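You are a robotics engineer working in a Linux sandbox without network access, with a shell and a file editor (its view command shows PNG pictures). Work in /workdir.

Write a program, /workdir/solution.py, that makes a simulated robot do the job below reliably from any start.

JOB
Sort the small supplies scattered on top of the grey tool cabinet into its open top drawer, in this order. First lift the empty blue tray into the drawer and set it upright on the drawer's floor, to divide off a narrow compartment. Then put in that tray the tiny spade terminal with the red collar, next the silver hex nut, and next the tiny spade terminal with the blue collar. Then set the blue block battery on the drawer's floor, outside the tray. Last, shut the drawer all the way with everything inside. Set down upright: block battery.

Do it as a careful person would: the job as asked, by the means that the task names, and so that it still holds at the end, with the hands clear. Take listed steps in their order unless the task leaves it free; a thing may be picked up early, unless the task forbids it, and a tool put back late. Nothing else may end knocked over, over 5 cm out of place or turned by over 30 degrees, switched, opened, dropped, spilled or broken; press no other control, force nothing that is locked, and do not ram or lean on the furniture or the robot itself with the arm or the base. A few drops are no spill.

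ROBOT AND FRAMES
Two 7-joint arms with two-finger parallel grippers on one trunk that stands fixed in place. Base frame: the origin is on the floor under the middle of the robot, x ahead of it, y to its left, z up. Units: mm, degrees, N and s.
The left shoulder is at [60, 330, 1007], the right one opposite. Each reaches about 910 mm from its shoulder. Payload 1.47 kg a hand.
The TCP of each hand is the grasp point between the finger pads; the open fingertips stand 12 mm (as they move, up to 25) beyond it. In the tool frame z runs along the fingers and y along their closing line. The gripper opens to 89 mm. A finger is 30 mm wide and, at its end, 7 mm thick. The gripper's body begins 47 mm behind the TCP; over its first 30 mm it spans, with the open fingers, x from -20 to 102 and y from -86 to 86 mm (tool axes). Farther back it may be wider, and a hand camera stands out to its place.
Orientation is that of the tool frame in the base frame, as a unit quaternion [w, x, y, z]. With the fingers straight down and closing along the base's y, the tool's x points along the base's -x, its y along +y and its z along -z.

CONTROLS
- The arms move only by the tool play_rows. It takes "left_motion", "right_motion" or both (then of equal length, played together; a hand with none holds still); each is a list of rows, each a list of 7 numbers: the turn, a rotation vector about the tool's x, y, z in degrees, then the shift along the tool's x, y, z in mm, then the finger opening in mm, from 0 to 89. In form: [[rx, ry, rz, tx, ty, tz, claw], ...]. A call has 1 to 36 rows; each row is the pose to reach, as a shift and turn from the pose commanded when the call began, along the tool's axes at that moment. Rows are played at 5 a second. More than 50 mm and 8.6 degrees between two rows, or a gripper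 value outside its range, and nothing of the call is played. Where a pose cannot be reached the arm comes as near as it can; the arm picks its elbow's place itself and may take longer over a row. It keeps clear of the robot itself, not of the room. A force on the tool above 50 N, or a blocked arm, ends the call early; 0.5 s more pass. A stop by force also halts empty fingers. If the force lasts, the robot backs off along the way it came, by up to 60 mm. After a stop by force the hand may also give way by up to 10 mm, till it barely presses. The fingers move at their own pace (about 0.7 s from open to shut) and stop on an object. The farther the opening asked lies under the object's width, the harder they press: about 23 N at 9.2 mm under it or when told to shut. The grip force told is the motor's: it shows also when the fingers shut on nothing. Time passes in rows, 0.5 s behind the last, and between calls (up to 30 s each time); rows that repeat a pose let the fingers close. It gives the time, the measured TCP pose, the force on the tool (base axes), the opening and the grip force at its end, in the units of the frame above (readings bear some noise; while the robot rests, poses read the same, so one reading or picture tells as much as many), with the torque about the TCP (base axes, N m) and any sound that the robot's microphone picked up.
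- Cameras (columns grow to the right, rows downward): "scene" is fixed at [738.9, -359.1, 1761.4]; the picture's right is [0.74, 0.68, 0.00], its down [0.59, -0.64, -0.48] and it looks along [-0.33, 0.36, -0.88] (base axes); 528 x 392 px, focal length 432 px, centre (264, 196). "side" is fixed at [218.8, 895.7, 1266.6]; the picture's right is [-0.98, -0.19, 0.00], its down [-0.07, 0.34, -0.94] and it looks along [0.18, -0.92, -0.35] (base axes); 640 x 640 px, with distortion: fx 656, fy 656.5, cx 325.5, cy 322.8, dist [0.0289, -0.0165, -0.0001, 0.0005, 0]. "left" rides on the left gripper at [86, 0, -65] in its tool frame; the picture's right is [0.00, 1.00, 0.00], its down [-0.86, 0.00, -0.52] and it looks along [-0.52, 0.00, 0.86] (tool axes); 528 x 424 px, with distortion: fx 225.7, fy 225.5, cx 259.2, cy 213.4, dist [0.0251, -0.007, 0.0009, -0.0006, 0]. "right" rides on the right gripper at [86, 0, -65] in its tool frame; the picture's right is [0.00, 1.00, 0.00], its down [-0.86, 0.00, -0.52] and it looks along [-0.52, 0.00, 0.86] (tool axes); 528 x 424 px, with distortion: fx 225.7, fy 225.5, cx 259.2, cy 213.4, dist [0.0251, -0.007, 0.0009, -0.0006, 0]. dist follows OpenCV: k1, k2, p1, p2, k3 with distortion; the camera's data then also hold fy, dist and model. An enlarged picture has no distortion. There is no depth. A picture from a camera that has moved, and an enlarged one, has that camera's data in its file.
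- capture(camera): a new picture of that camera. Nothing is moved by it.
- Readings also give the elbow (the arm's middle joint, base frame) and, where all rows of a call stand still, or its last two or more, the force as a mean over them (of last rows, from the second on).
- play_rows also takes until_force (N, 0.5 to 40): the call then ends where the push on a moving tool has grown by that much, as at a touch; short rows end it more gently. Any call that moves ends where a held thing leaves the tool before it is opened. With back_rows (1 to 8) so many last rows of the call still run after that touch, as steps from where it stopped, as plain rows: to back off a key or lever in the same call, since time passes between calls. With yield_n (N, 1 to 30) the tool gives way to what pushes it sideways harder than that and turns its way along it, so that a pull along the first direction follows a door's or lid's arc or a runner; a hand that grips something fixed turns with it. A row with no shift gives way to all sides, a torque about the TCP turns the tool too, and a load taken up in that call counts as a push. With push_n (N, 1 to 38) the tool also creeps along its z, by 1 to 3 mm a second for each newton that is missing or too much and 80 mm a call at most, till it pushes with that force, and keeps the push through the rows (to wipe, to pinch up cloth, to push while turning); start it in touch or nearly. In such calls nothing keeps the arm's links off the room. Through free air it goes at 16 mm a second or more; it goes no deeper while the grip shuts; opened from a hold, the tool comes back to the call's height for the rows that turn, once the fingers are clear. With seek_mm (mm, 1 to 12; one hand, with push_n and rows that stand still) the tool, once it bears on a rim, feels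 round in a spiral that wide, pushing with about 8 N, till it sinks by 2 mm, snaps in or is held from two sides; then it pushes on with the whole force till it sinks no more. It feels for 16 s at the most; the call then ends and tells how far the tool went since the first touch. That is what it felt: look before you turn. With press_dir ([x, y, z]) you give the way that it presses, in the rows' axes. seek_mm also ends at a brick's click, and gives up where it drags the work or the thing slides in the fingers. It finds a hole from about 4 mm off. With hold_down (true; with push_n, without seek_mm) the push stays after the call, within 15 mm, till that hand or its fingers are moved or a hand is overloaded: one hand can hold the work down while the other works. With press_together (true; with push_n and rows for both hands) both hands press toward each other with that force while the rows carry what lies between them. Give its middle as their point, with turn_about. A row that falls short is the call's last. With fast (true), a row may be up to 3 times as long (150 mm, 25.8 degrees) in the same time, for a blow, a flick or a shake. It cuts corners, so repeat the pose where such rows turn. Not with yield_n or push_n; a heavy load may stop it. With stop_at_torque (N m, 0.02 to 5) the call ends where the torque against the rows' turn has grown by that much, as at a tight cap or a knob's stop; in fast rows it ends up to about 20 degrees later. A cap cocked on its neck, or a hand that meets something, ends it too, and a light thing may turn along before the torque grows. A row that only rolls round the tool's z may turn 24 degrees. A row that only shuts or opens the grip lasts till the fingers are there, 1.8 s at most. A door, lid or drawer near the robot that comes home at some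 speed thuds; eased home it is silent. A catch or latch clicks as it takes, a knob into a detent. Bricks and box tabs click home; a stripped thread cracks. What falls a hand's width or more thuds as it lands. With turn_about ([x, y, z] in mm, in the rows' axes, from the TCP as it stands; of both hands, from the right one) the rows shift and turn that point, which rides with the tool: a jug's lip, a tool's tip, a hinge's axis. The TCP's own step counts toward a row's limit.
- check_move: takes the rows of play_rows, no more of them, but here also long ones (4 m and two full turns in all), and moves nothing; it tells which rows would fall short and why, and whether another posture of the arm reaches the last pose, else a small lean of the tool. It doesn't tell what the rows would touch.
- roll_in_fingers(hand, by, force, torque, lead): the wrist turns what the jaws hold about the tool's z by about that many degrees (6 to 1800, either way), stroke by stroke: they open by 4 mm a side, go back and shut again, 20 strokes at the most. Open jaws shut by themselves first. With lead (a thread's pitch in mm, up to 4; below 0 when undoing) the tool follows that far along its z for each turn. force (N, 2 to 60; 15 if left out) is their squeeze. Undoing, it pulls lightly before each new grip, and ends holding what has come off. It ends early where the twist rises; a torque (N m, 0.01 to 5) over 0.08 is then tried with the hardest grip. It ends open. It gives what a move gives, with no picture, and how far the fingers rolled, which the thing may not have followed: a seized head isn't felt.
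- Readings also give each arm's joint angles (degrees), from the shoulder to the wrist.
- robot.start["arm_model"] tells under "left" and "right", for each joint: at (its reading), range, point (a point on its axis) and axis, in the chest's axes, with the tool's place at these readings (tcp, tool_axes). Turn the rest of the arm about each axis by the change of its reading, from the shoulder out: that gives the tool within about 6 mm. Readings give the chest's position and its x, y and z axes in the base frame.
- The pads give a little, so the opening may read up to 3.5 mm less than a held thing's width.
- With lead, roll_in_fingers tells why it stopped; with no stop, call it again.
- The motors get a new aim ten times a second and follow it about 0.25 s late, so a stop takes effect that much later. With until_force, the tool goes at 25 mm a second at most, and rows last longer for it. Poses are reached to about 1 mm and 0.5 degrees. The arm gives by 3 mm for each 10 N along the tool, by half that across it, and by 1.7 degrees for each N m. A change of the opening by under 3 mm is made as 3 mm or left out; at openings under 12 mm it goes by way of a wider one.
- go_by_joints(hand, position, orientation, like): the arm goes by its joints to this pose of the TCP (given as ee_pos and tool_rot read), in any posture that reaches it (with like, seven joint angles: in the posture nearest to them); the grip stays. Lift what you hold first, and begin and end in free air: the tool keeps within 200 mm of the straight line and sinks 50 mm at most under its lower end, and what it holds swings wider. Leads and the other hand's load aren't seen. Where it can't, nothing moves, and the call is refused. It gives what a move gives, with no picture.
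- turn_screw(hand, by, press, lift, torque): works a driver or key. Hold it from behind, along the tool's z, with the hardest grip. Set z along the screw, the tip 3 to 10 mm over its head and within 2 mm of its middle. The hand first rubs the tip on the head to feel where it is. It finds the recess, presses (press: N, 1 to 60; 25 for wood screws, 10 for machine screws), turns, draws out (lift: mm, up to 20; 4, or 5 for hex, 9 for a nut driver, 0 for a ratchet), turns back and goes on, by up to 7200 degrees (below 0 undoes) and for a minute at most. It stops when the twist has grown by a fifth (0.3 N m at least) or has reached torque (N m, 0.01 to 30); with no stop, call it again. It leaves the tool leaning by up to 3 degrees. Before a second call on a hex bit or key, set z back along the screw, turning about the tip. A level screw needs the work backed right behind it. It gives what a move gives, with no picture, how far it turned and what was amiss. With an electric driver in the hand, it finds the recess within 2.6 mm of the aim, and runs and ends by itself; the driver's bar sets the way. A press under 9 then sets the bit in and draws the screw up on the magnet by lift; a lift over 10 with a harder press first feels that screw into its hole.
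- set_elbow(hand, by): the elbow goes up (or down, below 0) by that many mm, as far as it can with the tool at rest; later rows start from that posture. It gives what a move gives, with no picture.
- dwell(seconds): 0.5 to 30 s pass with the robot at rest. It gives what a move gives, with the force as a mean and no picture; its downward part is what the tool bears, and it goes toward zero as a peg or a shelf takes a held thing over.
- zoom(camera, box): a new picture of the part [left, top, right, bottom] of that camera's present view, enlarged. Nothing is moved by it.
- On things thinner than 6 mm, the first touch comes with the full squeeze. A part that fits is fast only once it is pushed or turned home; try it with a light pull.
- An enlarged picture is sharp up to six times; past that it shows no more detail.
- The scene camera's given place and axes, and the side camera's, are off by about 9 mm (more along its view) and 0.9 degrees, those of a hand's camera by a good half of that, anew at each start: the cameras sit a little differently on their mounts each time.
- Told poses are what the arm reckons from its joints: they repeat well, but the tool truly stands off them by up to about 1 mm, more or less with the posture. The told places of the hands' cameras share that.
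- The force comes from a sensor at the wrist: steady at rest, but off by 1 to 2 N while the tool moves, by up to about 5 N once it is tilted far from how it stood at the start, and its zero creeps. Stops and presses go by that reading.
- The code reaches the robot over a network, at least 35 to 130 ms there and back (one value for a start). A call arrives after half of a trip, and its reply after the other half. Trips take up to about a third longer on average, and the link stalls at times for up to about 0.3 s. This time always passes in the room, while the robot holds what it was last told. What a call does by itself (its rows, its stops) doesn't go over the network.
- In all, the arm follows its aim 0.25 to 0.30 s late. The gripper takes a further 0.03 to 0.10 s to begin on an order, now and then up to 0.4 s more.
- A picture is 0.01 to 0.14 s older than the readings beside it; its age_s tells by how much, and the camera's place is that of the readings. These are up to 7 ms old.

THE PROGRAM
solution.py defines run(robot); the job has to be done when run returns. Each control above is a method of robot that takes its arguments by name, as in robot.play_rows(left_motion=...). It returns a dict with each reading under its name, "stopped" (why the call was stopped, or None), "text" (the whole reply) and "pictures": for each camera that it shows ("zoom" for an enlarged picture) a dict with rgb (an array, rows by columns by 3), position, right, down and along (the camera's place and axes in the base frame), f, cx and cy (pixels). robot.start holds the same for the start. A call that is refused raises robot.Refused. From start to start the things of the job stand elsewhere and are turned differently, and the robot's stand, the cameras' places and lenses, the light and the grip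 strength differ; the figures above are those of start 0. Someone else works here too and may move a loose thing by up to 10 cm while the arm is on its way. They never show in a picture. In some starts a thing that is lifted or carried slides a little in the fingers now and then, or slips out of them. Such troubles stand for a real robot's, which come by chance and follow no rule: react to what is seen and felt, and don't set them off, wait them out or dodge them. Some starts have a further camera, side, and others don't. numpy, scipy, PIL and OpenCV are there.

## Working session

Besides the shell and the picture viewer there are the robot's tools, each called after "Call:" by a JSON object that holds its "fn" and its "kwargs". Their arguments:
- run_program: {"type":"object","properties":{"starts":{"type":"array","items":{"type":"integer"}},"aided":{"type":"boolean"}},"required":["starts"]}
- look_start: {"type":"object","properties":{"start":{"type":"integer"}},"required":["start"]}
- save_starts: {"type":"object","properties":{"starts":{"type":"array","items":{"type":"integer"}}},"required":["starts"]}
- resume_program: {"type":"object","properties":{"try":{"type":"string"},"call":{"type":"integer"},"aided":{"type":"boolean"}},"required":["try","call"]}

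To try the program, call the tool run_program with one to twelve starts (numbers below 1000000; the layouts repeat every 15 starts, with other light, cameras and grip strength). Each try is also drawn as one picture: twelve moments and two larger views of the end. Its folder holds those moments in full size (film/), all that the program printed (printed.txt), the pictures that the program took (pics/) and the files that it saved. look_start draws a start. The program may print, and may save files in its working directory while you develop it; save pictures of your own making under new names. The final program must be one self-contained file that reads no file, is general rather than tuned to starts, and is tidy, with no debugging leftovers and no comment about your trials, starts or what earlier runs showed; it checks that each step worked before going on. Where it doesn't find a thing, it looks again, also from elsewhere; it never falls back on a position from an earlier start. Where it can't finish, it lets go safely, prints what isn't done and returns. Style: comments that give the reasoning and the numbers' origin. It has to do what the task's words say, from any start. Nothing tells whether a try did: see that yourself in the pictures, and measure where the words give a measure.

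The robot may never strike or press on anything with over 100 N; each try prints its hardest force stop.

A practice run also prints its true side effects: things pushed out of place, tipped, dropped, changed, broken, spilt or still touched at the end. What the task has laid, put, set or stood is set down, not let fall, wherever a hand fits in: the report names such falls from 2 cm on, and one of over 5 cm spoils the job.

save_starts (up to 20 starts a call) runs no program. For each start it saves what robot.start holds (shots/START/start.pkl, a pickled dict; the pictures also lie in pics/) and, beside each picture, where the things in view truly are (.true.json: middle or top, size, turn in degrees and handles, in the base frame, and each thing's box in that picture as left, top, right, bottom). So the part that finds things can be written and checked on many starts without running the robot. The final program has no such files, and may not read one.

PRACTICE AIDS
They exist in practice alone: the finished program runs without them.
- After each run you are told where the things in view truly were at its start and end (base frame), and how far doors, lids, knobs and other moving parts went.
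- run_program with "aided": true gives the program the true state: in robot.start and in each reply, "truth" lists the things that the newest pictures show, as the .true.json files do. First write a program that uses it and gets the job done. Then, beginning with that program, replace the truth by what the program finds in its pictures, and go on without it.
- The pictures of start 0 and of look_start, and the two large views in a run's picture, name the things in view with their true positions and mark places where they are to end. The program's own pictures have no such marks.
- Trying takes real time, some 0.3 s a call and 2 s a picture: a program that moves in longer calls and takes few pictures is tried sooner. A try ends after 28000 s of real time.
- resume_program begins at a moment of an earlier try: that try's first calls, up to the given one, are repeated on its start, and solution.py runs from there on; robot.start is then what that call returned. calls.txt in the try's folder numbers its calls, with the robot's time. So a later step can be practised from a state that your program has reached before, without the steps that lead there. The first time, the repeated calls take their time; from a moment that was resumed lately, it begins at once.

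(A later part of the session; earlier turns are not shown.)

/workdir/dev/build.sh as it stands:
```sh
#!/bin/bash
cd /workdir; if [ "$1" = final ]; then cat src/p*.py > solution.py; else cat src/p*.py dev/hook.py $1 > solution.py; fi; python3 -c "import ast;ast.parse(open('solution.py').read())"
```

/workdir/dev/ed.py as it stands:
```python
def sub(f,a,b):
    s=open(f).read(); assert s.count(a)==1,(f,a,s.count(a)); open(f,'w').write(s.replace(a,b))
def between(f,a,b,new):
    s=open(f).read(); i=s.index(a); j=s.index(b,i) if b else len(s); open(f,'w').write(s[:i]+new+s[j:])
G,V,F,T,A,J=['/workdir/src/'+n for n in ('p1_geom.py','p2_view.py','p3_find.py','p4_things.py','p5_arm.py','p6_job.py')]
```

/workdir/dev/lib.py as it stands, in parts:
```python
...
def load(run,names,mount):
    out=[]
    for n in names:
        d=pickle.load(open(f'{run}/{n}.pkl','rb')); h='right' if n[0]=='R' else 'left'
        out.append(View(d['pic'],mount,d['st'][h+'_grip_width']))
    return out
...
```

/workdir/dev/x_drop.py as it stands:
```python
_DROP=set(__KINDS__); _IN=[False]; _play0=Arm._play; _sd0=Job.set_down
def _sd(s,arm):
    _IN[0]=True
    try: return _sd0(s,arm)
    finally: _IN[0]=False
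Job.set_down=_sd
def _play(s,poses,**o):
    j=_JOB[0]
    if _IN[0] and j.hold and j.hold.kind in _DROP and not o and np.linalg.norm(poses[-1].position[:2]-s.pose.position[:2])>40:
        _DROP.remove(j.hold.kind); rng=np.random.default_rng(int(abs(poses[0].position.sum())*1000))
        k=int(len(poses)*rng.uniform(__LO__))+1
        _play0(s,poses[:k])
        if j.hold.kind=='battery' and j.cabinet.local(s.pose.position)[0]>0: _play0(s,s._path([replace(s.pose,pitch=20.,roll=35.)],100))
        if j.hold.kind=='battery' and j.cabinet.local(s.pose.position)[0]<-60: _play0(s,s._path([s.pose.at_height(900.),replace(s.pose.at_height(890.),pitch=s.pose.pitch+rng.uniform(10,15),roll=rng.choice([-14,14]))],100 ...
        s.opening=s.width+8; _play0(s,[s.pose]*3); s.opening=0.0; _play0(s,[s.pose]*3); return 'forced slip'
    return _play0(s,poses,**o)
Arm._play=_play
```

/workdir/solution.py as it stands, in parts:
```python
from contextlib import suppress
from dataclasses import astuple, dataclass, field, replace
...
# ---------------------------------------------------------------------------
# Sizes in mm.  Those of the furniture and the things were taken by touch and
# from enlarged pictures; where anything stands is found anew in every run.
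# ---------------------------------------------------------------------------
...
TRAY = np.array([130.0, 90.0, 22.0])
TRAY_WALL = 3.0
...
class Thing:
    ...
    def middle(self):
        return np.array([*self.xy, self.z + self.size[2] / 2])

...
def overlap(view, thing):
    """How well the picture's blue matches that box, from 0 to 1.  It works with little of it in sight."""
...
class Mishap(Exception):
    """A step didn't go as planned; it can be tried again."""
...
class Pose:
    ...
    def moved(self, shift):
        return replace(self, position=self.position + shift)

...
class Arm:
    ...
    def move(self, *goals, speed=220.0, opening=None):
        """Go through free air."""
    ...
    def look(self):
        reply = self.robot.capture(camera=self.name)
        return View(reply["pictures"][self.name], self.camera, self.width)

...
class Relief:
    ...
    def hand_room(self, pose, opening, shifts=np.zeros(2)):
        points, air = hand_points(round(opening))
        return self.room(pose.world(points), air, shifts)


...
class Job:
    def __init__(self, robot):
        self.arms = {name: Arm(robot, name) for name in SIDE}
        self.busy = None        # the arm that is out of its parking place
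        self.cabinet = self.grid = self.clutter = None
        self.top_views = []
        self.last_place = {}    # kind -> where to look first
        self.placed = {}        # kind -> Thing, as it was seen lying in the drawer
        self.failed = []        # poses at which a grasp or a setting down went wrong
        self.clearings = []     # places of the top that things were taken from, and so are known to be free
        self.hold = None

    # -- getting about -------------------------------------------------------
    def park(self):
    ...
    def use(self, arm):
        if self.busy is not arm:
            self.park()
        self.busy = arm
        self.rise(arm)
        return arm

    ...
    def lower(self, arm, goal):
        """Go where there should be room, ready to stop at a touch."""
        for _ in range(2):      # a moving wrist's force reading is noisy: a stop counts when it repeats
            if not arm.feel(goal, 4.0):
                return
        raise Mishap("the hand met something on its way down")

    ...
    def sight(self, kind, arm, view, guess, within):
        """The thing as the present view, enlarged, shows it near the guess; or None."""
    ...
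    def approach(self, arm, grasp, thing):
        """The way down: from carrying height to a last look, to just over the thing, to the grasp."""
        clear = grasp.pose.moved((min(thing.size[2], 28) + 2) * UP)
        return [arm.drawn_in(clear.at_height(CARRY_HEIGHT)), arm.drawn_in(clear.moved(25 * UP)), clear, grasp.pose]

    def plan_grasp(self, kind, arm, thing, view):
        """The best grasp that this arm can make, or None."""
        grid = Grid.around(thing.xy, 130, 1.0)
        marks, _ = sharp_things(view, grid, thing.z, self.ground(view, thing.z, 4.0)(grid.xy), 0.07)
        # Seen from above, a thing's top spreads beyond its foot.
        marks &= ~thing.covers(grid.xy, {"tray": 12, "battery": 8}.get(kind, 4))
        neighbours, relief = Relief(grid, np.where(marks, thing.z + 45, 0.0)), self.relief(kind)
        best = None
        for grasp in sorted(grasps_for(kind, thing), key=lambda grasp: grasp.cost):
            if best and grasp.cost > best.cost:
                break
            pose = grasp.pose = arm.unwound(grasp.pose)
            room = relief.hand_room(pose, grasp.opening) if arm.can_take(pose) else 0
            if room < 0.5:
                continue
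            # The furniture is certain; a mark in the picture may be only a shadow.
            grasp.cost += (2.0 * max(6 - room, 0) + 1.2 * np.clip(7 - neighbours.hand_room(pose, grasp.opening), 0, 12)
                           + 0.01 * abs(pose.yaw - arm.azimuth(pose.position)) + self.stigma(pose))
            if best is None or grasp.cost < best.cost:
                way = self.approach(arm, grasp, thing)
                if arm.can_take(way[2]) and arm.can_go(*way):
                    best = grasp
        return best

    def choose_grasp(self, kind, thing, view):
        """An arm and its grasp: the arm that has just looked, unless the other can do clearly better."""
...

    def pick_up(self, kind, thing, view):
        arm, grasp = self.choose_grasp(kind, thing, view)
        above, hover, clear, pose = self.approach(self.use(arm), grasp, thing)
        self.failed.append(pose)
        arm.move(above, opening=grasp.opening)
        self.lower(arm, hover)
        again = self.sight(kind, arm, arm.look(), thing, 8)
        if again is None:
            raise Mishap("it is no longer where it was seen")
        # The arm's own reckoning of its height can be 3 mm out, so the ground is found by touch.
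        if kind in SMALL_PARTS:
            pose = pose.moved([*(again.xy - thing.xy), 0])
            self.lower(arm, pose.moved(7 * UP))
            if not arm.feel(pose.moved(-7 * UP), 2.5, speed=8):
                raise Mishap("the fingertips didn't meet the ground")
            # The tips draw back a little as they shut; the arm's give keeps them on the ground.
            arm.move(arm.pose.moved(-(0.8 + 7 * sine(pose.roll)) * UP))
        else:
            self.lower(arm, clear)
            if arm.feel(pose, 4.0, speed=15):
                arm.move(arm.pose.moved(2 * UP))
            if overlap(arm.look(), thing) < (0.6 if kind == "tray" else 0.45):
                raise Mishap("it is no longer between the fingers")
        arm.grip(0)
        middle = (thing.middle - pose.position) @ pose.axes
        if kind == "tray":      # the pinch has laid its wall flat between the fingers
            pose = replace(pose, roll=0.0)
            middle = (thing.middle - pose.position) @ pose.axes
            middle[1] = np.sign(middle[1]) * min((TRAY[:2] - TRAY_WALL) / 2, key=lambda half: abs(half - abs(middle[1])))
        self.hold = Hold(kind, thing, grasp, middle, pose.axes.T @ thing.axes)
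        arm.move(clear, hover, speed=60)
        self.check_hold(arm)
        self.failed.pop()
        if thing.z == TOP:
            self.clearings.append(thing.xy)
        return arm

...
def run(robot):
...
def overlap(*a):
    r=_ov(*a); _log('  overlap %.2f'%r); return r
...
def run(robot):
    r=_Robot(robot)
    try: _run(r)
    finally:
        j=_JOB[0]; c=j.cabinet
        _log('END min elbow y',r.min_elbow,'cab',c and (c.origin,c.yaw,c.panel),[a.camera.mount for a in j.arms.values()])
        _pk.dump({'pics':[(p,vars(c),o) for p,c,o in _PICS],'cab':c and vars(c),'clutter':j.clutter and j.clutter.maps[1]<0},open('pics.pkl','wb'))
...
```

View /workdir/dev/v.png

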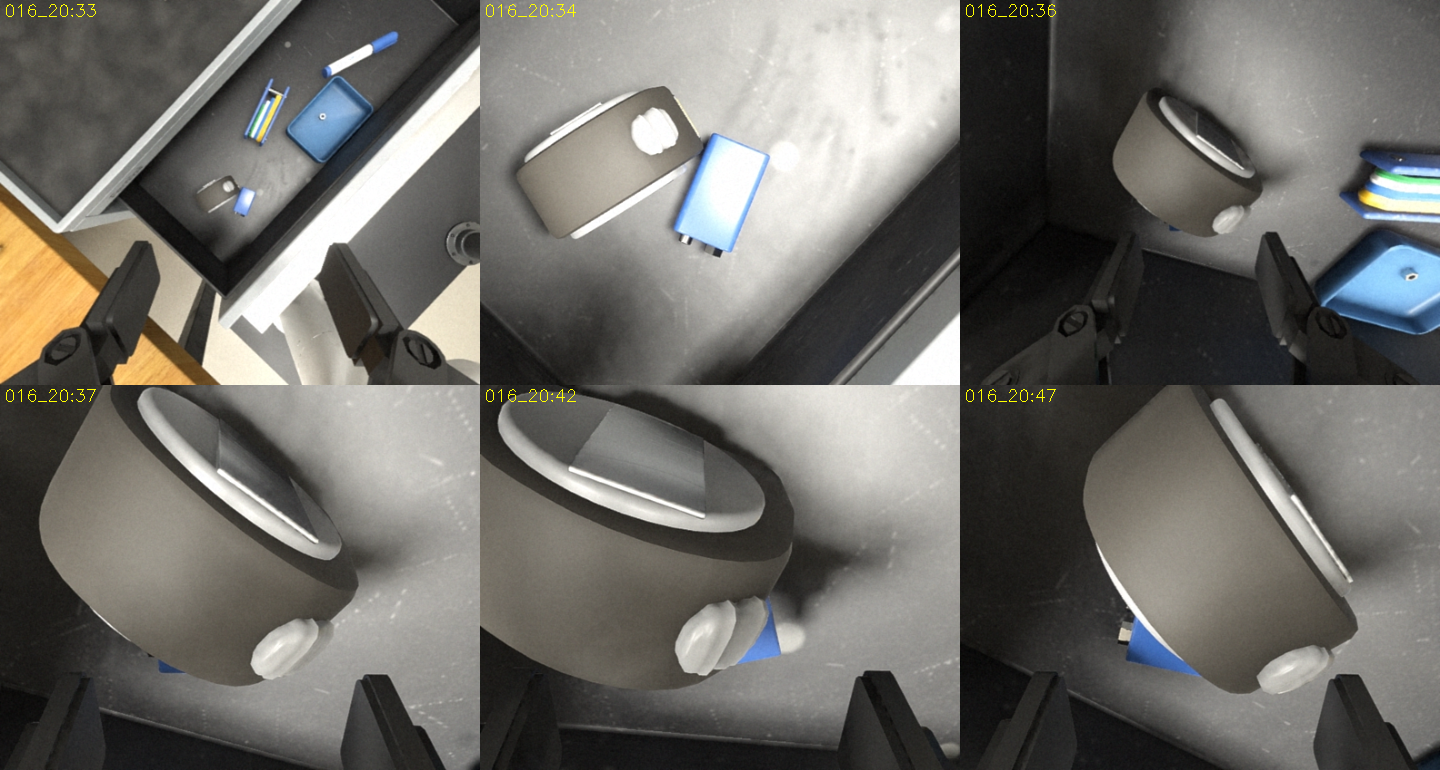

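```bash
cd /workdir && python3 - <<'EOF'
import pickle
d=pickle.load(open('runs/016_start20/pics.pkl','rb'))
seen=set()
for p,c,o in d['pics']:
    for t in p.get('truth') or []:
        if t['name'] not in seen:
            seen.add(t['name']); print({k:v for k,v in t.items() if k!='box'})
EOF
```

```text
{'name': 'small parts tray', 'centre': [635.0, -85.0, 971.0], 'size': [130.0, 90.0, 22.0], 'yaw': 73.0, 'tilt': 0, 'foot_top_z': [960.0, 982.0]}
{'name': 'top tool cabinet drawer inside', 'top': [431.0, 60.0, 799.0], 'size': [600.0, 402.0], 'yaw': -90.0}
{'name': 'red spade terminal', 'centre': [500.0, 148.0, 962.0], 'size': [22.0, 7.0, 5.0], 'yaw': -100.0, 'tilt': 3, 'foot_top_z': [959.0, 965.0]}
{'name': 'hex nut', 'centre': [603.0, -194.0, 962.0], 'size': [12.0, 10.0, 5.0], 'yaw': -29.0, 'tilt': 0, 'foot_top_z': [960.0, 965.0]}
{'name': 'blue spade terminal', 'centre': [528.0, -56.0, 962.0], 'size': [22.0, 7.0, 5.0], 'yaw': 109.0, 'tilt': 3, 'foot_top_z': [959.0, 965.0]}
{'name': 'block battery', 'centre': [471.0, -185.0, 984.0], 'size': [26.0, 18.0, 48.0], 'yaw': 48.0, 'tilt': 0, 'foot_top_z': [960.0, 1008.0]}
{'name': 'top tool cabinet drawer', 'centre': [331.0, 60.0, 841.0], 'handles': [[178.0, 60.0, 912.0]], 'moves': 'slides', 'axis': [-1.0, 0.0, 0.0], 'now': 200.0, 'shut_open': [0.0, 375.0]}
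{'name': 'kitchen scale', 'centre': [710.0, 101.0, 969.0], 'size': [170.0, 220.0, 18.0], 'yaw': -88.0, 'tilt': 0, 'foot_top_z': [960.0, 978.0]}
{'name': 'kitchen scale tare button', 'centre': [626.0, 43.0, 979.0], 'handles': [[626.0, 43.0, 981.0]], 'moves': 'slides', 'axis': [0.0, 0.0, -1.0], 'now': -0.0, 'shut_open': [0.0, 2.0]}
{'name': 'alcohol bottle', 'centre': [600.0, 560.0, 916.0], 'size': [44.0, 44.0, 113.0], 'yaw': -110.0, 'tilt': 0, 'foot_top_z': [860.0, 973.0]}
{'name': 'tape measure', 'centre': [334.0, 273.0, 832.0], 'size': [72.0, 32.0, 67.0], 'yaw': -105.0, 'tilt': 1, 'foot_top_z': [798.0, 866.0]}
{'name': 'hex key set', 'centre': [370.0, 115.0, 813.0], 'size': [105.0, 36.0, 28.0], 'yaw': -72.0, 'tilt': 0, 'foot_top_z': [799.0, 827.0]}
{'name': 'flux brush', 'centre': [516.0, 613.0, 863.0], 'size': [137.0, 11.0, 6.0], 'yaw': 86.0, 'tilt': 9, 'foot_top_z': [859.0, 867.0]}
{'name': 'alcohol bottle cap', 'centre': [600.0, 560.0, 968.0], 'size': [28.0, 28.0, 16.0], 'yaw': -110.0, 'tilt': 0, 'foot_top_z': [960.0, 976.0]}
{'name': 'sponge', 'centre': [800.0, -119.0, 976.0], 'corners': [[830.0, -164.0, 963.0], [830.0, -74.0, 963.0], [770.0, -74.0, 963.0], [770.0, -164.0, 989.0]], 'top_z': 992.0}
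{'name': 'flat screwdriver', 'centre': [533.0, -53.0, 814.0], 'size': [214.0, 34.0, 31.0], 'yaw': -70.0, 'tilt': 0, 'foot_top_z': [799.0, 830.0], 'handles': [[511.0, 4.0, 814.0]]}
{'name': 'wire brush', 'centre': [851.0, 615.0, 1218.0], 'size': [266.0, 30.0, 40.0], 'yaw': 0.0, 'tilt': 88, 'foot_top_z': [1085.0, 1351.0], 'handles': [[862.0, 615.0, 1294.0]]}
{'name': 'second tool cabinet drawer', 'centre': [531.0, 60.0, 694.0], 'handles': [[378.0, 60.0, 765.0]], 'moves': 'slides', 'axis': [-1.0, 0.0, 0.0], 'now': 0.0, 'shut_open': [0.0, 375.0]}
{'name': 'marker pen', 'centre': [321.0, -73.0, 808.0], 'size': [135.0, 20.0, 18.0], 'yaw': -109.0, 'tilt': 0, 'foot_top_z': [799.0, 817.0]}
{'name': 'third tool cabinet drawer', 'centre': [531.0, 60.0, 547.0], 'handles': [[378.0, 60.0, 618.0]], 'moves': 'slides', 'axis': [-1.0, 0.0, 0.0], 'now': 0.0, 'shut_open': [0.0, 375.0]}
```

```bash
cd /workdir && cat > /tmp/e.py <<'EOF'
exec(open('/workdir/dev/ed.py').read())
sub(J,'''        self.hold = None

    # -- getting about''','''        self.missed = None      # where the last look from beside the fingers showed nothing
        self.hold = None

    # -- getting about''')
between(J,'    def pick_up(self, kind, thing, view):','        # The arm\'s own reckoning of its height','''    def confirm(self, thing, seen):
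        """A thing may have been moved while the hand was on its way.  But a tall neighbour can also
        hide it from beside the fingers: that is so if it was missed before and still lies there."""
        if not seen and (self.missed is None or np.linalg.norm(thing.xy - self.missed) > 3):
            self.missed = thing.xy
            raise Mishap("it is no longer where it was seen")

    def pick_up(self, kind, thing, view):
        arm, grasp = self.choose_grasp(kind, thing, view)
        above, hover, clear, pose = self.approach(self.use(arm), grasp, thing)
        self.failed.append(pose)
        arm.move(above, opening=grasp.opening)
        self.lower(arm, hover)
        again = self.sight(kind, arm, arm.look(), thing, 8)
        self.confirm(thing, again is not None)
''')
sub(J,"pose = pose.moved([*(again.xy - thing.xy), 0])","pose = pose.moved([*((again or thing).xy - thing.xy), 0])")
sub(J,'''            if overlap(arm.look(), thing) < (0.6 if kind == "tray" else 0.45):
                raise Mishap("it is no longer between the fingers")
''','''            self.confirm(thing, overlap(arm.look(), thing) > (0.6 if kind == "tray" else 0.45))
''')
EOF
python3 /tmp/e.py; cat dev/drop.sh; tail -32 runs/016_start20/solution.py
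```

```text
#!/bin/bash
cd /workdir; sed "s/__KINDS__/$1/; s/__LO__/$2/" dev/x_drop.py > /tmp/x.py; dev/build.sh /tmp/x.py
            return rep
        return g
_NAMES={'tray':'small parts tray','red terminal':'red spade terminal','blue terminal':'blue spade terminal','nut':'hex nut','battery':'block battery'}
_ji=Job.__init__; _JOB=[]
def _jinit(s,r): _ji(s,r); _JOB.append(s)
Job.__init__=_jinit
def run(robot):
    r=_Robot(robot)
    try: _run(r)
    finally:
        j=_JOB[0]; c=j.cabinet
        _log('END min elbow y',r.min_elbow,'cab',c and (c.origin,c.yaw,c.panel),[a.camera.mount for a in j.arms.values()])
        _pk.dump({'pics':[(p,vars(c),o) for p,c,o in _PICS],'cab':c and vars(c),'clutter':j.clutter and j.clutter.maps[1]<0},open('pics.pkl','wb'))
_DROP=set(['battery']); _IN=[False]; _play0=Arm._play; _sd0=Job.set_down
def _sd(s,arm):
    _IN[0]=True
    try: return _sd0(s,arm)
    finally: _IN[0]=False
Job.set_down=_sd
def _play(s,poses,**o):
    j=_JOB[0]
    if _IN[0] and j.hold and j.hold.kind in _DROP and not o and np.linalg.norm(poses[-1].position[:2]-s.pose.position[:2])>40:
        _DROP.remove(j.hold.kind); rng=np.random.default_rng(int(abs(poses[0].position.sum())*1000))
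        k=int(len(poses)*rng.uniform(0.99,1.0))+1
        _play0(s,poses[:k])
        if j.hold.kind=='battery' and j.cabinet.local(s.pose.position)[0]>0: _play0(s,s._path([replace(s.pose,pitch=20.,roll=35.)],100))
        if j.hold.kind=='battery' and j.cabinet.local(s.pose.position)[0]<-60: _play0(s,s._path([s.pose.at_height(900.),replace(s.pose.at_height(890.),pitch=s.pose.pitch+rng.uniform(10,15),roll=rng.choice([-14,14]))],100))
        s.opening=s.width+8; _play0(s,[s.pose]*3); s.opening=0.0; _play0(s,[s.pose]*3); return 'forced slip'
    return _play0(s,poses,**o)
Arm._play=_play
ORDER=("tray","nut","battery")
Job.shut_drawer=lambda s:True
```

```bash
cd /workdir && dev/drop.sh "['battery']" "0.99,1.0" && printf 'ORDER=("tray","nut","battery")\nJob.shut_drawer=lambda s:True\n' >> solution.py
```

```text
(no output)
```

Call:
{"fn": "run_program", "kwargs": {"starts": [20,29,17,24], "aided": true}}

```text
start 20: the program ran to its end; ended at 472 s after 232 calls; force stops 0; side effects: none; picture: runs/017_start20/film.png
truly, at the start (base frame, mm): small parts tray middle [635.0, -85.0, 971.0], turned 73.0 degrees; top tool cabinet drawer inside top [431.0, 60.0, 799.0], turned -90.0 degrees; red spade terminal middle [500.0, 148.0, 962.0], turned -100.0 degrees; hex nut middle [603.0, -194.0, 962.0], turned -29.0 degrees; blue spade terminal middle [528.0, -56.0, 962.0], turned 109.0 degrees; block battery middle [471.0, -185.0, 984.0], turned 48.0 degrees; top tool cabinet drawer middle [331.0, 60.0, 841.0], slid to 200.0 (shut 0.0, open 375.0); kitchen scale tare button middle [626.0, 43.0, 979.0], slid to -0.0 (shut 0.0, open 2.0); hex key set middle [370.0, 115.0, 813.0], turned -72.0 degrees; kitchen scale middle [710.0, 101.0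, 969.0], turned -88.0 degrees; tape measure middle [334.0, 273.0, 832.0], turned -105.0 degrees; marker pen middle [321.0, -73.0, 808.0], turned -109.0 degrees; flat screwdriver middle [533.0, -53.0, 814.0], turned -70.0 degrees
truly, at the end (base frame, mm): small parts tray middle [287.0, 54.0, 810.0], turned -90.0 degrees; top tool cabinet drawer inside top [431.0, 60.0, 799.0], turned -90.0 degrees; red spade terminal middle [500.0, 148.0, 962.0], turned -100.0 degrees; hex nut middle [293.0, 54.0, 805.0], turned -51.0 degrees; blue spade terminal middle [528.0, -56.0, 962.0], turned 109.0 degrees; block battery middle [324.0, 201.0, 823.0], turned 90.0 degrees; top tool cabinet drawer middle [331.0, 60.0, 841.0], slid to 200.0 (shut 0.0, open 375.0)
truly, parts that move: top tool cabinet drawer slides from 0 (shut) to 375 (open) mm: 200 at the start, 200 to 200 on the way, 200 at the end; kitchen scale tare button slides from 0 (shut) to 2 (open) mm: -0 at the start, -0 to -0 on the way, -0 at the end; second tool cabinet drawer slides from 0 (shut) to 375 (open) mm: 0 at the start, 0 to 0 on the way, 0 at the end; third tool cabinet drawer slides from 0 (shut) to 375 (open) mm: 0 at the start, 0 to 0 on the way, 0 at the end
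battery: forced slip
battery: this hold fits nowhere
battery: this hold fits nowhere
Done: everything is in the drawer, and the drawer is shut.

start 29: the program ran to its end; ended at 348 s after 183 calls; force stops 0; side effects: none; picture: runs/017_start29/film.png
truly, at the start (base frame, mm): small parts tray middle [701.0, -169.0, 971.0], turned 26.0 degrees; top tool cabinet drawer inside top [431.0, 10.0, 799.0], turned -90.0 degrees; red spade terminal middle [639.0, -50.0, 962.0], turned -76.0 degrees; hex nut middle [518.0, 122.0, 962.0], turned -100.0 degrees; blue spade terminal middle [588.0, 60.0, 962.0], turned 174.0 degrees; block battery middle [758.0, -34.0, 984.0], turned 171.0 degrees; top tool cabinet drawer middle [331.0, 10.0, 841.0], slid to 200.0 (shut 0.0, open 375.0); kitchen scale tare button middle [657.0, 152.0, 979.0], slid to -0.0 (shut 0.0, open 2.0); tape measure middle [334.0, 223.0, 832.0], turned -105.0 degrees; marker pen middle [321.0, -123.0, 808.0], turned -109.0 degrees; hex key set middle [370.0, 65.0, 813.0], turned -72.0 degrees
truly, at the end (base frame, mm): small parts tray middle [283.0, -4.0, 810.0], turned -90.0 degrees; top tool cabinet drawer inside top [431.0, 10.0, 799.0], turned -90.0 degrees; red spade terminal middle [639.0, -50.0, 962.0], turned -76.0 degrees; hex nut middle [294.0, -3.0, 805.0], turned -60.0 degrees; blue spade terminal middle [588.0, 60.0, 962.0], turned 174.0 degrees; block battery middle [315.0, 151.0, 823.0], turned 0.0 degrees; top tool cabinet drawer middle [331.0, 10.0, 841.0], slid to 200.1 (shut 0.0, open 375.0); alcohol bottle middle [600.0, 510.0, 916.0], turned -110.0 degrees
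truly, parts that move: top tool cabinet drawer slides from 0 (shut) to 375 (open) mm: 200 at the start, 200 to 200.1 on the way, 200.1 at the end; kitchen scale tare button slides from 0 (shut) to 2 (open) mm: -0 at the start, -0 to -0 on the way, -0 at the end; second tool cabinet drawer slides from 0 (shut) to 375 (open) mm: 0 at the start, 0 to 0 on the way, 0 at the end; third tool cabinet drawer slides from 0 (shut) to 375 (open) mm: 0 at the start, 0 to 0 on the way, 0 at the end
battery: forced slip
Done: everything is in the drawer, and the drawer is shut.

start 17: the program ran to its end; ended at 211 s after 117 calls; force stops 0; side effects: block battery tipped; block battery was dropped, not set down; block battery was let fall 6 cm into its place; picture: runs/017_start17/film.png
truly, at the start (base frame, mm): small parts tray middle [603.0, 150.0, 971.0], turned -2.0 degrees; top tool cabinet drawer inside top [431.0, 60.0, 799.0], turned -90.0 degrees; red spade terminal middle [501.0, 142.0, 962.0], turned 45.0 degrees; hex nut middle [553.0, 16.0, 962.0], turned 140.0 degrees; blue spade terminal middle [461.0, -87.0, 962.0], turned -80.0 degrees; block battery middle [502.0, -201.0, 984.0], turned 42.0 degrees; top tool cabinet drawer middle [331.0, 60.0, 841.0], slid to 200.0 (shut 0.0, open 375.0); kitchen scale tare button middle [626.0, 256.0, 979.0], slid to -0.0 (shut 0.0, open 2.0); tape measure middle [334.0, 273.0, 832.0], turned -105.0 degrees; hex key set middle [370.0, 115.0, 813.0], turned -72.0 degrees; marker pen middle [321.0, -73.0, 808.0], turned -109.0 degrees
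truly, at the end (base frame, mm): small parts tray middle [284.0, 41.0, 810.0], turned 90.0 degrees; top tool cabinet drawer inside top [431.0, 60.0, 799.0], turned -90.0 degrees; red spade terminal middle [501.0, 142.0, 962.0], turned 45.0 degrees; hex nut middle [292.0, 40.0, 805.0], turned -180.0 degrees; blue spade terminal middle [461.0, -87.0, 962.0], turned -80.0 degrees; block battery middle [270.0, 132.0, 807.0], turned -65.0 degrees; top tool cabinet drawer middle [331.0, 60.0, 841.0], slid to 200.0 (shut 0.0, open 375.0); kitchen scale tare button middle [626.0, 256.0, 979.0], slid to -0.0 (shut 0.0, open 2.0); kitchen scale middle [710.0, 314.0, 969.0], turned -88.0 degrees
truly, parts that move: top tool cabinet drawer slides from 0 (shut) to 375 (open) mm: 200 at the start, 200 to 200 on the way, 200 at the end; kitchen scale tare button slides from 0 (shut) to 2 (open) mm: -0 at the start, -0 to -0 on the way, -0 at the end; second tool cabinet drawer slides from 0 (shut) to 375 (open) mm: 0 at the start, 0 to 0 on the way, 0 at the end; third tool cabinet drawer slides from 0 (shut) to 375 (open) mm: 0 at the start, 0 to 0 on the way, 0 at the end
battery: forced slip
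Not done (no hand can get at the battery): the battery isn't put away, the drawer isn't shut

start 24: the program ran to its end; ended at 330 s after 179 calls; force stops 0; side effects: none; picture: runs/017_start24/film.png
truly, at the start (base frame, mm): small parts tray middle [594.0, 68.0, 971.0], turned 141.0 degrees; top tool cabinet drawer inside top [431.0, 60.0, 799.0], turned -90.0 degrees; red spade terminal middle [444.0, 318.0, 962.0], turned -107.0 degrees; hex nut middle [646.0, 168.0, 962.0], turned -32.0 degrees; blue spade terminal middle [539.0, -80.0, 962.0], turned 96.0 degrees; block battery middle [483.0, 42.0, 984.0], turned 127.0 degrees; top tool cabinet drawer middle [331.0, 60.0, 841.0], slid to 200.0 (shut 0.0, open 375.0); kitchen scale tare button middle [626.0, 236.0, 979.0], slid to -0.0 (shut 0.0, open 2.0); tape measure middle [334.0, 273.0, 832.0], turned -105.0 degrees; hex key set middle [370.0, 115.0, 813.0], turned -72.0 degrees
truly, at the end (base frame, mm): small parts tray middle [282.0, 46.0, 810.0], turned -90.0 degrees; top tool cabinet drawer inside top [431.0, 60.0, 799.0], turned -90.0 degrees; red spade terminal middle [444.0, 318.0, 962.0], turned -107.0 degrees; hex nut middle [291.0, 47.0, 805.0], turned 61.0 degrees; blue spade terminal middle [539.0, -80.0, 962.0], turned 96.0 degrees; block battery middle [314.0, 200.0, 823.0], turned -90.0 degrees; top tool cabinet drawer middle [331.0, 60.0, 841.0], slid to 200.0 (shut 0.0, open 375.0); kitchen scale tare button middle [626.0, 236.0, 979.0], slid to -0.0 (shut 0.0, open 2.0); kitchen scale middle [710.0, 294.0, 969.0], turned -88.0 degrees
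truly, parts that move: top tool cabinet drawer slides from 0 (shut) to 375 (open) mm: 200 at the start, 200 to 200 on the way, 200 at the end; kitchen scale tare button slides from 0 (shut) to 2 (open) mm: -0 at the start, -0 to -0 on the way, -0 at the end; second tool cabinet drawer slides from 0 (shut) to 375 (open) mm: 0 at the start, 0 to 0 on the way, 0 at the end; third tool cabinet drawer slides from 0 (shut) to 375 (open) mm: 0 at the start, 0 to 0 on the way, 0 at the end
battery: forced slip
Done: everything is in the drawer, and the drawer is shut.
```

```bash
cd /workdir && dev/build.sh final && awk 'length>118{print FILENAME":"FNR": "length}' src/*.py; python3 - <<'EOF'
import ast,re,collections
src=open('/workdir/solution.py').read(); tree=ast.parse(src)
names=collections.Counter(re.findall(r'[A-Za-z_]\w*',re.sub(r'#.*','',src)))
defs=set()
for n in ast.walk(tree):
    if isinstance(n,(ast.FunctionDef,ast.ClassDef)): defs.add(n.name)
    if isinstance(n,ast.Name) and isinstance(n.ctx,ast.Store): defs.add(n.id)
    if isinstance(n,ast.Attribute) and isinstance(n.ctx,ast.Store): defs.add(n.attr)
    if isinstance(n,(ast.Import,ast.ImportFrom)):
        for a in n.names: defs.add(a.asname or a.name)
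print('once only:',[d for d in defs if names[d]<2])
# unused locals and arguments
for f in ast.walk(tree):
    if isinstance(f,ast.FunctionDef):
        st={n.id for n in ast.walk(f) if isinstance(n,ast.Name) and isinstance(n.ctx,ast.Store)}|{a.arg for a in f.args.args}
        ld={n.id for n in ast.walk(f) if isinstance(n,ast.Name) and isinstance(n.ctx,ast.Load)}
        u=st-ld-{'_','self','cls'}
        if u: print(f.name,u)
EOF
grep -n -i "start\b\|trial\|run " solution.py | grep "#\|\"\"\"" 
```

```text
src/p6_job.py:362: 119
src/p6_job.py:416: 121
once only: ['run']
809:                if rows and abs(pose.yaw - start.yaw) > 150:    # a row's turn has to stay under 180
830:        """Legs that each start and end slowly, so no corner is cut."""
```

```bash
cd /workdir && cat > /tmp/e.py <<'EOF'
exec(open('/workdir/dev/ed.py').read())
sub(G,'from contextlib import suppress','''"""Sort a tray, two spade terminals, a nut and a battery into the tool cabinet's open drawer, and shut it.

All looking is done with the hand cameras.  They first measure their own mounts on the mat's
pattern and find the cabinet, the drawer and the tools in it.  Each thing is then found from
above, taken with a grasp that has room, and lowered till it bears.  It counts as put away only
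when a new look shows it in its place; until then the same step looks for it and takes it again,
which also mends a slip or a thing that someone has moved.
"""
from contextlib import suppress''')
sub(G,'''# Sizes in mm.  Those of the furniture and the things were taken by touch and
# from enlarged pictures; where anything stands is found anew in every run.''','''# Sizes in mm.  Those of the furniture and the things are their given sizes,
# filled in by touch and from enlarged pictures.  Where anything stands is
# found anew in every run.''')
sub(J,'''            grasp.cost += (2.0 * max(6 - room, 0) + 1.2 * np.clip(7 - neighbours.hand_room(pose, grasp.opening), 0, 12)
''','''            crowding = np.clip(7 - neighbours.hand_room(pose, grasp.opening), 0, 12)
            grasp.cost += (2.0 * max(6 - room, 0) + 1.2 * crowding
''')
sub(J,'''            middle[1] = np.sign(middle[1]) * min((TRAY[:2] - TRAY_WALL) / 2, key=lambda half: abs(half - abs(middle[1])))
''','''            to_wall = min((TRAY[:2] - TRAY_WALL) / 2, key=lambda half: abs(half - abs(middle[1])))
            middle[1] = np.sign(middle[1]) * to_wall
''')
EOF
python3 /tmp/e.py; dev/drop.sh "['tray']" "0.3,1.0" && printf 'ORDER=("tray","nut")\nJob.shut_drawer=lambda s:True\n' >> solution.py
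```

```text
(no output)
```

Call:
{"fn": "run_program", "kwargs": {"starts": [16,18,19,21,23,26], "aided": true}}

```text
start 16: the program ran to its end; ended at 211 s after 118 calls; force stops 0; side effects: none; picture: runs/018_start16/film.png
truly, at the start (base frame, mm): small parts tray middle [618.0, 32.0, 971.0], turned -98.0 degrees; top tool cabinet drawer inside top [431.0, 60.0, 799.0], turned -90.0 degrees; red spade terminal middle [462.0, -7.0, 962.0], turned 81.0 degrees; hex nut middle [505.0, -49.0, 962.0], turned -5.0 degrees; blue spade terminal middle [539.0, -14.0, 962.0], turned -109.0 degrees; block battery middle [449.0, 148.0, 984.0], turned -143.0 degrees; top tool cabinet drawer middle [331.0, 60.0, 841.0], slid to 200.0 (shut 0.0, open 375.0)
truly, at the end (base frame, mm): small parts tray middle [282.0, 42.0, 810.0], turned 90.0 degrees; top tool cabinet drawer inside top [431.0, 60.0, 799.0], turned -90.0 degrees; red spade terminal middle [462.0, -7.0, 962.0], turned 81.0 degrees; hex nut middle [291.0, 38.0, 805.0], turned -37.0 degrees; blue spade terminal middle [539.0, -14.0, 962.0], turned -109.0 degrees; block battery middle [449.0, 148.0, 984.0], turned -143.0 degrees; top tool cabinet drawer middle [331.0, 60.0, 841.0], slid to 200.0 (shut 0.0, open 375.0); alcohol bottle cap middle [600.0, 560.0, 968.0], turned -110.0 degrees; kitchen scale tare button middle [626.0, 231.0, 979.0], slid to -0.0 (shut 0.0, open 2.0); kitchen scale middle [710.0, 289.0, 969.0], turned -88.0 degrees
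truly, parts that move: top tool cabinet drawer slides from 0 (shut) to 375 (open) mm: 200 at the start, 200 to 200 on the way, 200 at the end; kitchen scale tare button slides from 0 (shut) to 2 (open) mm: -0 at the start, -0 to -0 on the way, -0 at the end; second tool cabinet drawer slides from 0 (shut) to 375 (open) mm: 0 at the start, 0 to 0 on the way, 0 at the end; third tool cabinet drawer slides from 0 (shut) to 375 (open) mm: 0 at the start, 0 to 0 on the way, 0 at the end
tray: forced slip
tray: it is no longer where it was seen
Done: everything is in the drawer, and the drawer is shut.

start 18: the program ran to its end; ended at 164 s after 105 calls; force stops 0; side effects: parts tray tipped; marker was pushed out of place; parts tray was dropped, not set down; picture: runs/018_start18/film.png
truly, at the start (base frame, mm): small parts tray middle [637.0, -48.0, 971.0], turned 13.0 degrees; top tool cabinet drawer inside top [431.0, 60.0, 799.0], turned -90.0 degrees; red spade terminal middle [511.0, 45.0, 962.0], turned -27.0 degrees; hex nut middle [527.0, 155.0, 962.0], turned 27.0 degrees; blue spade terminal middle [595.0, -146.0, 962.0], turned 2.0 degrees; block battery middle [468.0, 18.0, 984.0], turned -16.0 degrees; top tool cabinet drawer middle [331.0, 60.0, 841.0], slid to 200.0 (shut 0.0, open 375.0); kitchen scale tare button middle [626.0, 121.0, 979.0], slid to -0.0 (shut 0.0, open 2.0); tape measure middle [334.0, 273.0, 832.0], turned -105.0 degrees; hex key set middle [370.0, 115.0, 813.0], turned -72.0 degrees; kitchen scale middle [710.0, 179.0, 969.0], turned -88.0 degrees
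truly, at the end (base frame, mm): small parts tray middle [257.0, -152.0, 844.0], turned -87.0 degrees; top tool cabinet drawer inside top [431.0, 60.0, 799.0], turned -90.0 degrees; red spade terminal middle [511.0, 45.0, 962.0], turned -27.0 degrees; hex nut middle [527.0, 155.0, 962.0], turned 27.0 degrees; blue spade terminal middle [595.0, -146.0, 962.0], turned 2.0 degrees; block battery middle [468.0, 18.0, 984.0], turned -16.0 degrees; top tool cabinet drawer middle [331.0, 60.0, 841.0], slid to 200.0 (shut 0.0, open 375.0); alcohol bottle cap middle [600.0, 560.0, 968.0], turned -110.0 degrees
truly, parts that move: top tool cabinet drawer slides from 0 (shut) to 375 (open) mm: 200 at the start, 200 to 200 on the way, 200 at the end; kitchen scale tare button slides from 0 (shut) to 2 (open) mm: -0 at the start, -0 to -0 on the way, -0 at the end; second tool cabinet drawer slides from 0 (shut) to 375 (open) mm: 0 at the start, 0 to 0 on the way, 0 at the end
tray: forced slip
Not done (the tray wasn't found): the tray isn't put away, the nut isn't put away, the drawer isn't shut

start 19: the program ran to its end; ended at 201 s after 112 calls; force stops 0; side effects: none; picture: runs/018_start19/film.png
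truly, at the start (base frame, mm): small parts tray middle [587.0, 6.0, 971.0], turned 9.0 degrees; top tool cabinet drawer inside top [431.0, 10.0, 799.0], turned -90.0 degrees; red spade terminal middle [515.0, 289.0, 962.0], turned 17.0 degrees; hex nut middle [456.0, -9.0, 962.0], turned -123.0 degrees; blue spade terminal middle [569.0, -99.0, 962.0], turned 10.0 degrees; block battery middle [699.0, -106.0, 984.0], turned 41.0 degrees; top tool cabinet drawer middle [331.0, 10.0, 841.0], slid to 200.0 (shut 0.0, open 375.0); kitchen scale tare button middle [578.0, 152.0, 979.0], slid to -0.0 (shut 0.0, open 2.0); marker pen middle [321.0, -123.0, 808.0], turned -109.0 degrees
truly, at the end (base frame, mm): small parts tray middle [284.0, 13.0, 810.0], turned -90.0 degrees; top tool cabinet drawer inside top [431.0, 10.0, 799.0], turned -90.0 degrees; red spade terminal middle [515.0, 289.0, 962.0], turned 17.0 degrees; hex nut middle [292.0, 15.0, 805.0], turned -155.0 degrees; blue spade terminal middle [569.0, -99.0, 962.0], turned 10.0 degrees; block battery middle [699.0, -106.0, 984.0], turned 41.0 degrees; top tool cabinet drawer middle [331.0, 10.0, 841.0], slid to 200.0 (shut 0.0, open 375.0); alcohol bottle cap middle [600.0, 510.0, 968.0], turned -110.0 degrees; kitchen scale tare button middle [578.0, 152.0, 979.0], slid to -0.0 (shut 0.0, open 2.0); alcohol bottle middle [600.0, 510.0, 916.0], turned -110.0 degrees; kitchen scale middle [662.0, 210.0, 969.0], turned -88.0 degrees
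truly, parts that move: top tool cabinet drawer slides from 0 (shut) to 375 (open) mm: 200 at the start, 200 to 200 on the way, 200 at the end; kitchen scale tare button slides from 0 (shut) to 2 (open) mm: -0 at the start, -0 to -0 on the way, -0 at the end; second tool cabinet drawer slides from 0 (shut) to 375 (open) mm: 0 at the start, 0 to 0 on the way, 0 at the end; third tool cabinet drawer slides from 0 (shut) to 375 (open) mm: 0 at the start, 0 to 0 on the way, 0 at the end
tray: forced slip
tray: it is no longer where it was seen
Done: everything is in the drawer, and the drawer is shut.

start 21: the program ran to its end; ended at 196 s after 112 calls; force stops 0; side effects: none; picture: runs/018_start21/film.png
truly, at the start (base frame, mm): small parts tray middle [679.0, 7.0, 971.0], turned 13.0 degrees; top tool cabinet drawer inside top [431.0, 60.0, 799.0], turned -90.0 degrees; red spade terminal middle [653.0, 122.0, 962.0], turned -78.0 degrees; hex nut middle [469.0, 342.0, 962.0], turned -37.0 degrees; blue spade terminal middle [481.0, 194.0, 962.0], turned 115.0 degrees; block battery middle [564.0, -181.0, 984.0], turned 32.0 degrees; top tool cabinet drawer middle [331.0, 60.0, 841.0], slid to 200.0 (shut 0.0, open 375.0); marker pen middle [321.0, -73.0, 808.0], turned -109.0 degrees; flat screwdriver middle [533.0, -53.0, 814.0], turned -70.0 degrees; kitchen scale tare button middle [626.0, 241.0, 979.0], slid to -0.0 (shut 0.0, open 2.0); hex key set middle [370.0, 115.0, 813.0], turned -72.0 degrees; tape measure middle [334.0, 273.0, 832.0], turned -105.0 degrees
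truly, at the end (base frame, mm): small parts tray middle [283.0, 49.0, 810.0], turned 90.0 degrees; top tool cabinet drawer inside top [431.0, 60.0, 799.0], turned -90.0 degrees; red spade terminal middle [653.0, 122.0, 962.0], turned -78.0 degrees; hex nut middle [295.0, 44.0, 805.0], turned -41.0 degrees; blue spade terminal middle [481.0, 194.0, 962.0], turned 115.0 degrees; block battery middle [564.0, -181.0, 984.0], turned 32.0 degrees; top tool cabinet drawer middle [331.0, 60.0, 841.0], slid to 200.0 (shut 0.0, open 375.0); kitchen scale tare button middle [626.0, 241.0, 979.0], slid to -0.0 (shut 0.0, open 2.0); kitchen scale middle [710.0, 299.0, 969.0], turned -88.0 degrees
truly, parts that move: top tool cabinet drawer slides from 0 (shut) to 375 (open) mm: 200 at the start, 200 to 200 on the way, 200 at the end; kitchen scale tare button slides from 0 (shut) to 2 (open) mm: -0 at the start, -0 to -0 on the way, -0 at the end; second tool cabinet drawer slides from 0 (shut) to 375 (open) mm: 0 at the start, 0 to 0 on the way, 0 at the end; third tool cabinet drawer slides from 0 (shut) to 375 (open) mm: 0 at the start, 0 to 0 on the way, 0 at the end
tray: forced slip
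tray: it is no longer where it was seen
Done: everything is in the drawer, and the drawer is shut.

start 23: the program ran to its end; ended at 314 s after 169 calls; force stops 0; side effects: none; picture: runs/018_start23/film.png
truly, at the start (base frame, mm): small parts tray middle [712.0, -65.0, 971.0], turned -67.0 degrees; top tool cabinet drawer inside top [431.0, 60.0, 799.0], turned -90.0 degrees; red spade terminal middle [517.0, 358.0, 962.0], turned 25.0 degrees; hex nut middle [440.0, 69.0, 962.0], turned -26.0 degrees; blue spade terminal middle [562.0, 12.0, 962.0], turned 80.0 degrees; block battery middle [539.0, -220.0, 984.0], turned -176.0 degrees; top tool cabinet drawer middle [331.0, 60.0, 841.0], slid to 200.0 (shut 0.0, open 375.0); kitchen scale tare button middle [655.0, 202.0, 979.0], slid to -0.0 (shut 0.0, open 2.0); tape measure middle [334.0, 273.0, 832.0], turned -105.0 degrees; hex key set middle [370.0, 115.0, 813.0], turned -72.0 degrees
truly, at the end (base frame, mm): small parts tray middle [285.0, 164.0, 810.0], turned 91.0 degrees; top tool cabinet drawer inside top [431.0, 60.0, 799.0], turned -90.0 degrees; red spade terminal middle [517.0, 358.0, 962.0], turned 25.0 degrees; hex nut middle [292.0, 163.0, 805.0], turned 0.0 degrees; blue spade terminal middle [562.0, 12.0, 962.0], turned 80.0 degrees; block battery middle [539.0, -220.0, 984.0], turned -176.0 degrees; top tool cabinet drawer middle [331.0, 60.0, 841.0], slid to 200.0 (shut 0.0, open 375.0); kitchen scale tare button middle [655.0, 202.0, 979.0], slid to -0.0 (shut 0.0, open 2.0)
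truly, parts that move: top tool cabinet drawer slides from 0 (shut) to 375 (open) mm: 200 at the start, 200 to 200 on the way, 200 at the end; kitchen scale tare button slides from 0 (shut) to 2 (open) mm: -0 at the start, -0 to -0 on the way, -0 at the end; second tool cabinet drawer slides from 0 (shut) to 375 (open) mm: 0 at the start, 0 to 0 on the way, 0 at the end; third tool cabinet drawer slides from 0 (shut) to 375 (open) mm: 0 at the start, 0 to 0 on the way, 0 at the end
tray: stopped in row 10 (right hand): the held thing left the tool; the commanded pose is now the measured one
tray: stopped in row 7 (right hand): the held thing left the tool; the commanded pose is now the measured one
tray: forced slip
tray: this hold fits nowhere
tray: it is no longer where it was seen
Done: everything is in the drawer, and the drawer is shut.

start 26: the program ran to its end; ended at 145 s after 83 calls; force stops 0; side effects: parts tray was dropped, not set down; picture: runs/018_start26/film.png
truly, at the start (base frame, mm): small parts tray middle [543.0, 71.0, 971.0], turned 153.0 degrees; top tool cabinet drawer inside top [431.0, 60.0, 799.0], turned -90.0 degrees; red spade terminal middle [551.0, 213.0, 962.0], turned 61.0 degrees; hex nut middle [640.0, 195.0, 962.0], turned 165.0 degrees; blue spade terminal middle [671.0, 183.0, 962.0], turned 101.0 degrees; block battery middle [549.0, 173.0, 984.0], turned 9.0 degrees; top tool cabinet drawer middle [331.0, 60.0, 841.0], slid to 200.0 (shut 0.0, open 375.0); tape measure middle [334.0, 273.0, 832.0], turned -105.0 degrees; marker pen middle [321.0, -73.0, 808.0], turned -109.0 degrees; kitchen scale tare button middle [626.0, 256.0, 979.0], slid to -0.0 (shut 0.0, open 2.0); hex key set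 middle [370.0, 115.0, 813.0], turned -72.0 degrees
truly, at the end (base frame, mm): small parts tray middle [289.0, 50.0, 810.0], turned -100.0 degrees; top tool cabinet drawer inside top [431.0, 60.0, 799.0], turned -90.0 degrees; red spade terminal middle [551.0, 213.0, 962.0], turned 61.0 degrees; hex nut middle [291.0, 50.0, 805.0], turned -180.0 degrees; blue spade terminal middle [671.0, 183.0, 962.0], turned 101.0 degrees; block battery middle [549.0, 173.0, 984.0], turned 9.0 degrees; top tool cabinet drawer middle [331.0, 60.0, 841.0], slid to 200.0 (shut 0.0, open 375.0); kitchen scale tare button middle [626.0, 256.0, 979.0], slid to -0.0 (shut 0.0, open 2.0); alcohol bottle cap middle [600.0, 560.0, 968.0], turned -110.0 degrees; kitchen scale middle [710.0, 314.0, 969.0], turned -88.0 degrees
truly, parts that move: top tool cabinet drawer slides from 0 (shut) to 375 (open) mm: 200 at the start, 200 to 200 on the way, 200 at the end; kitchen scale tare button slides from 0 (shut) to 2 (open) mm: -0 at the start, -0 to -0 on the way, -0 at the end; second tool cabinet drawer slides from 0 (shut) to 375 (open) mm: 0 at the start, 0 to 0 on the way, 0 at the end; third tool cabinet drawer slides from 0 (shut) to 375 (open) mm: 0 at the start, 0 to 0 on the way, 0 at the end
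tray: forced slip
Done: everything is in the drawer, and the drawer is shut.
```

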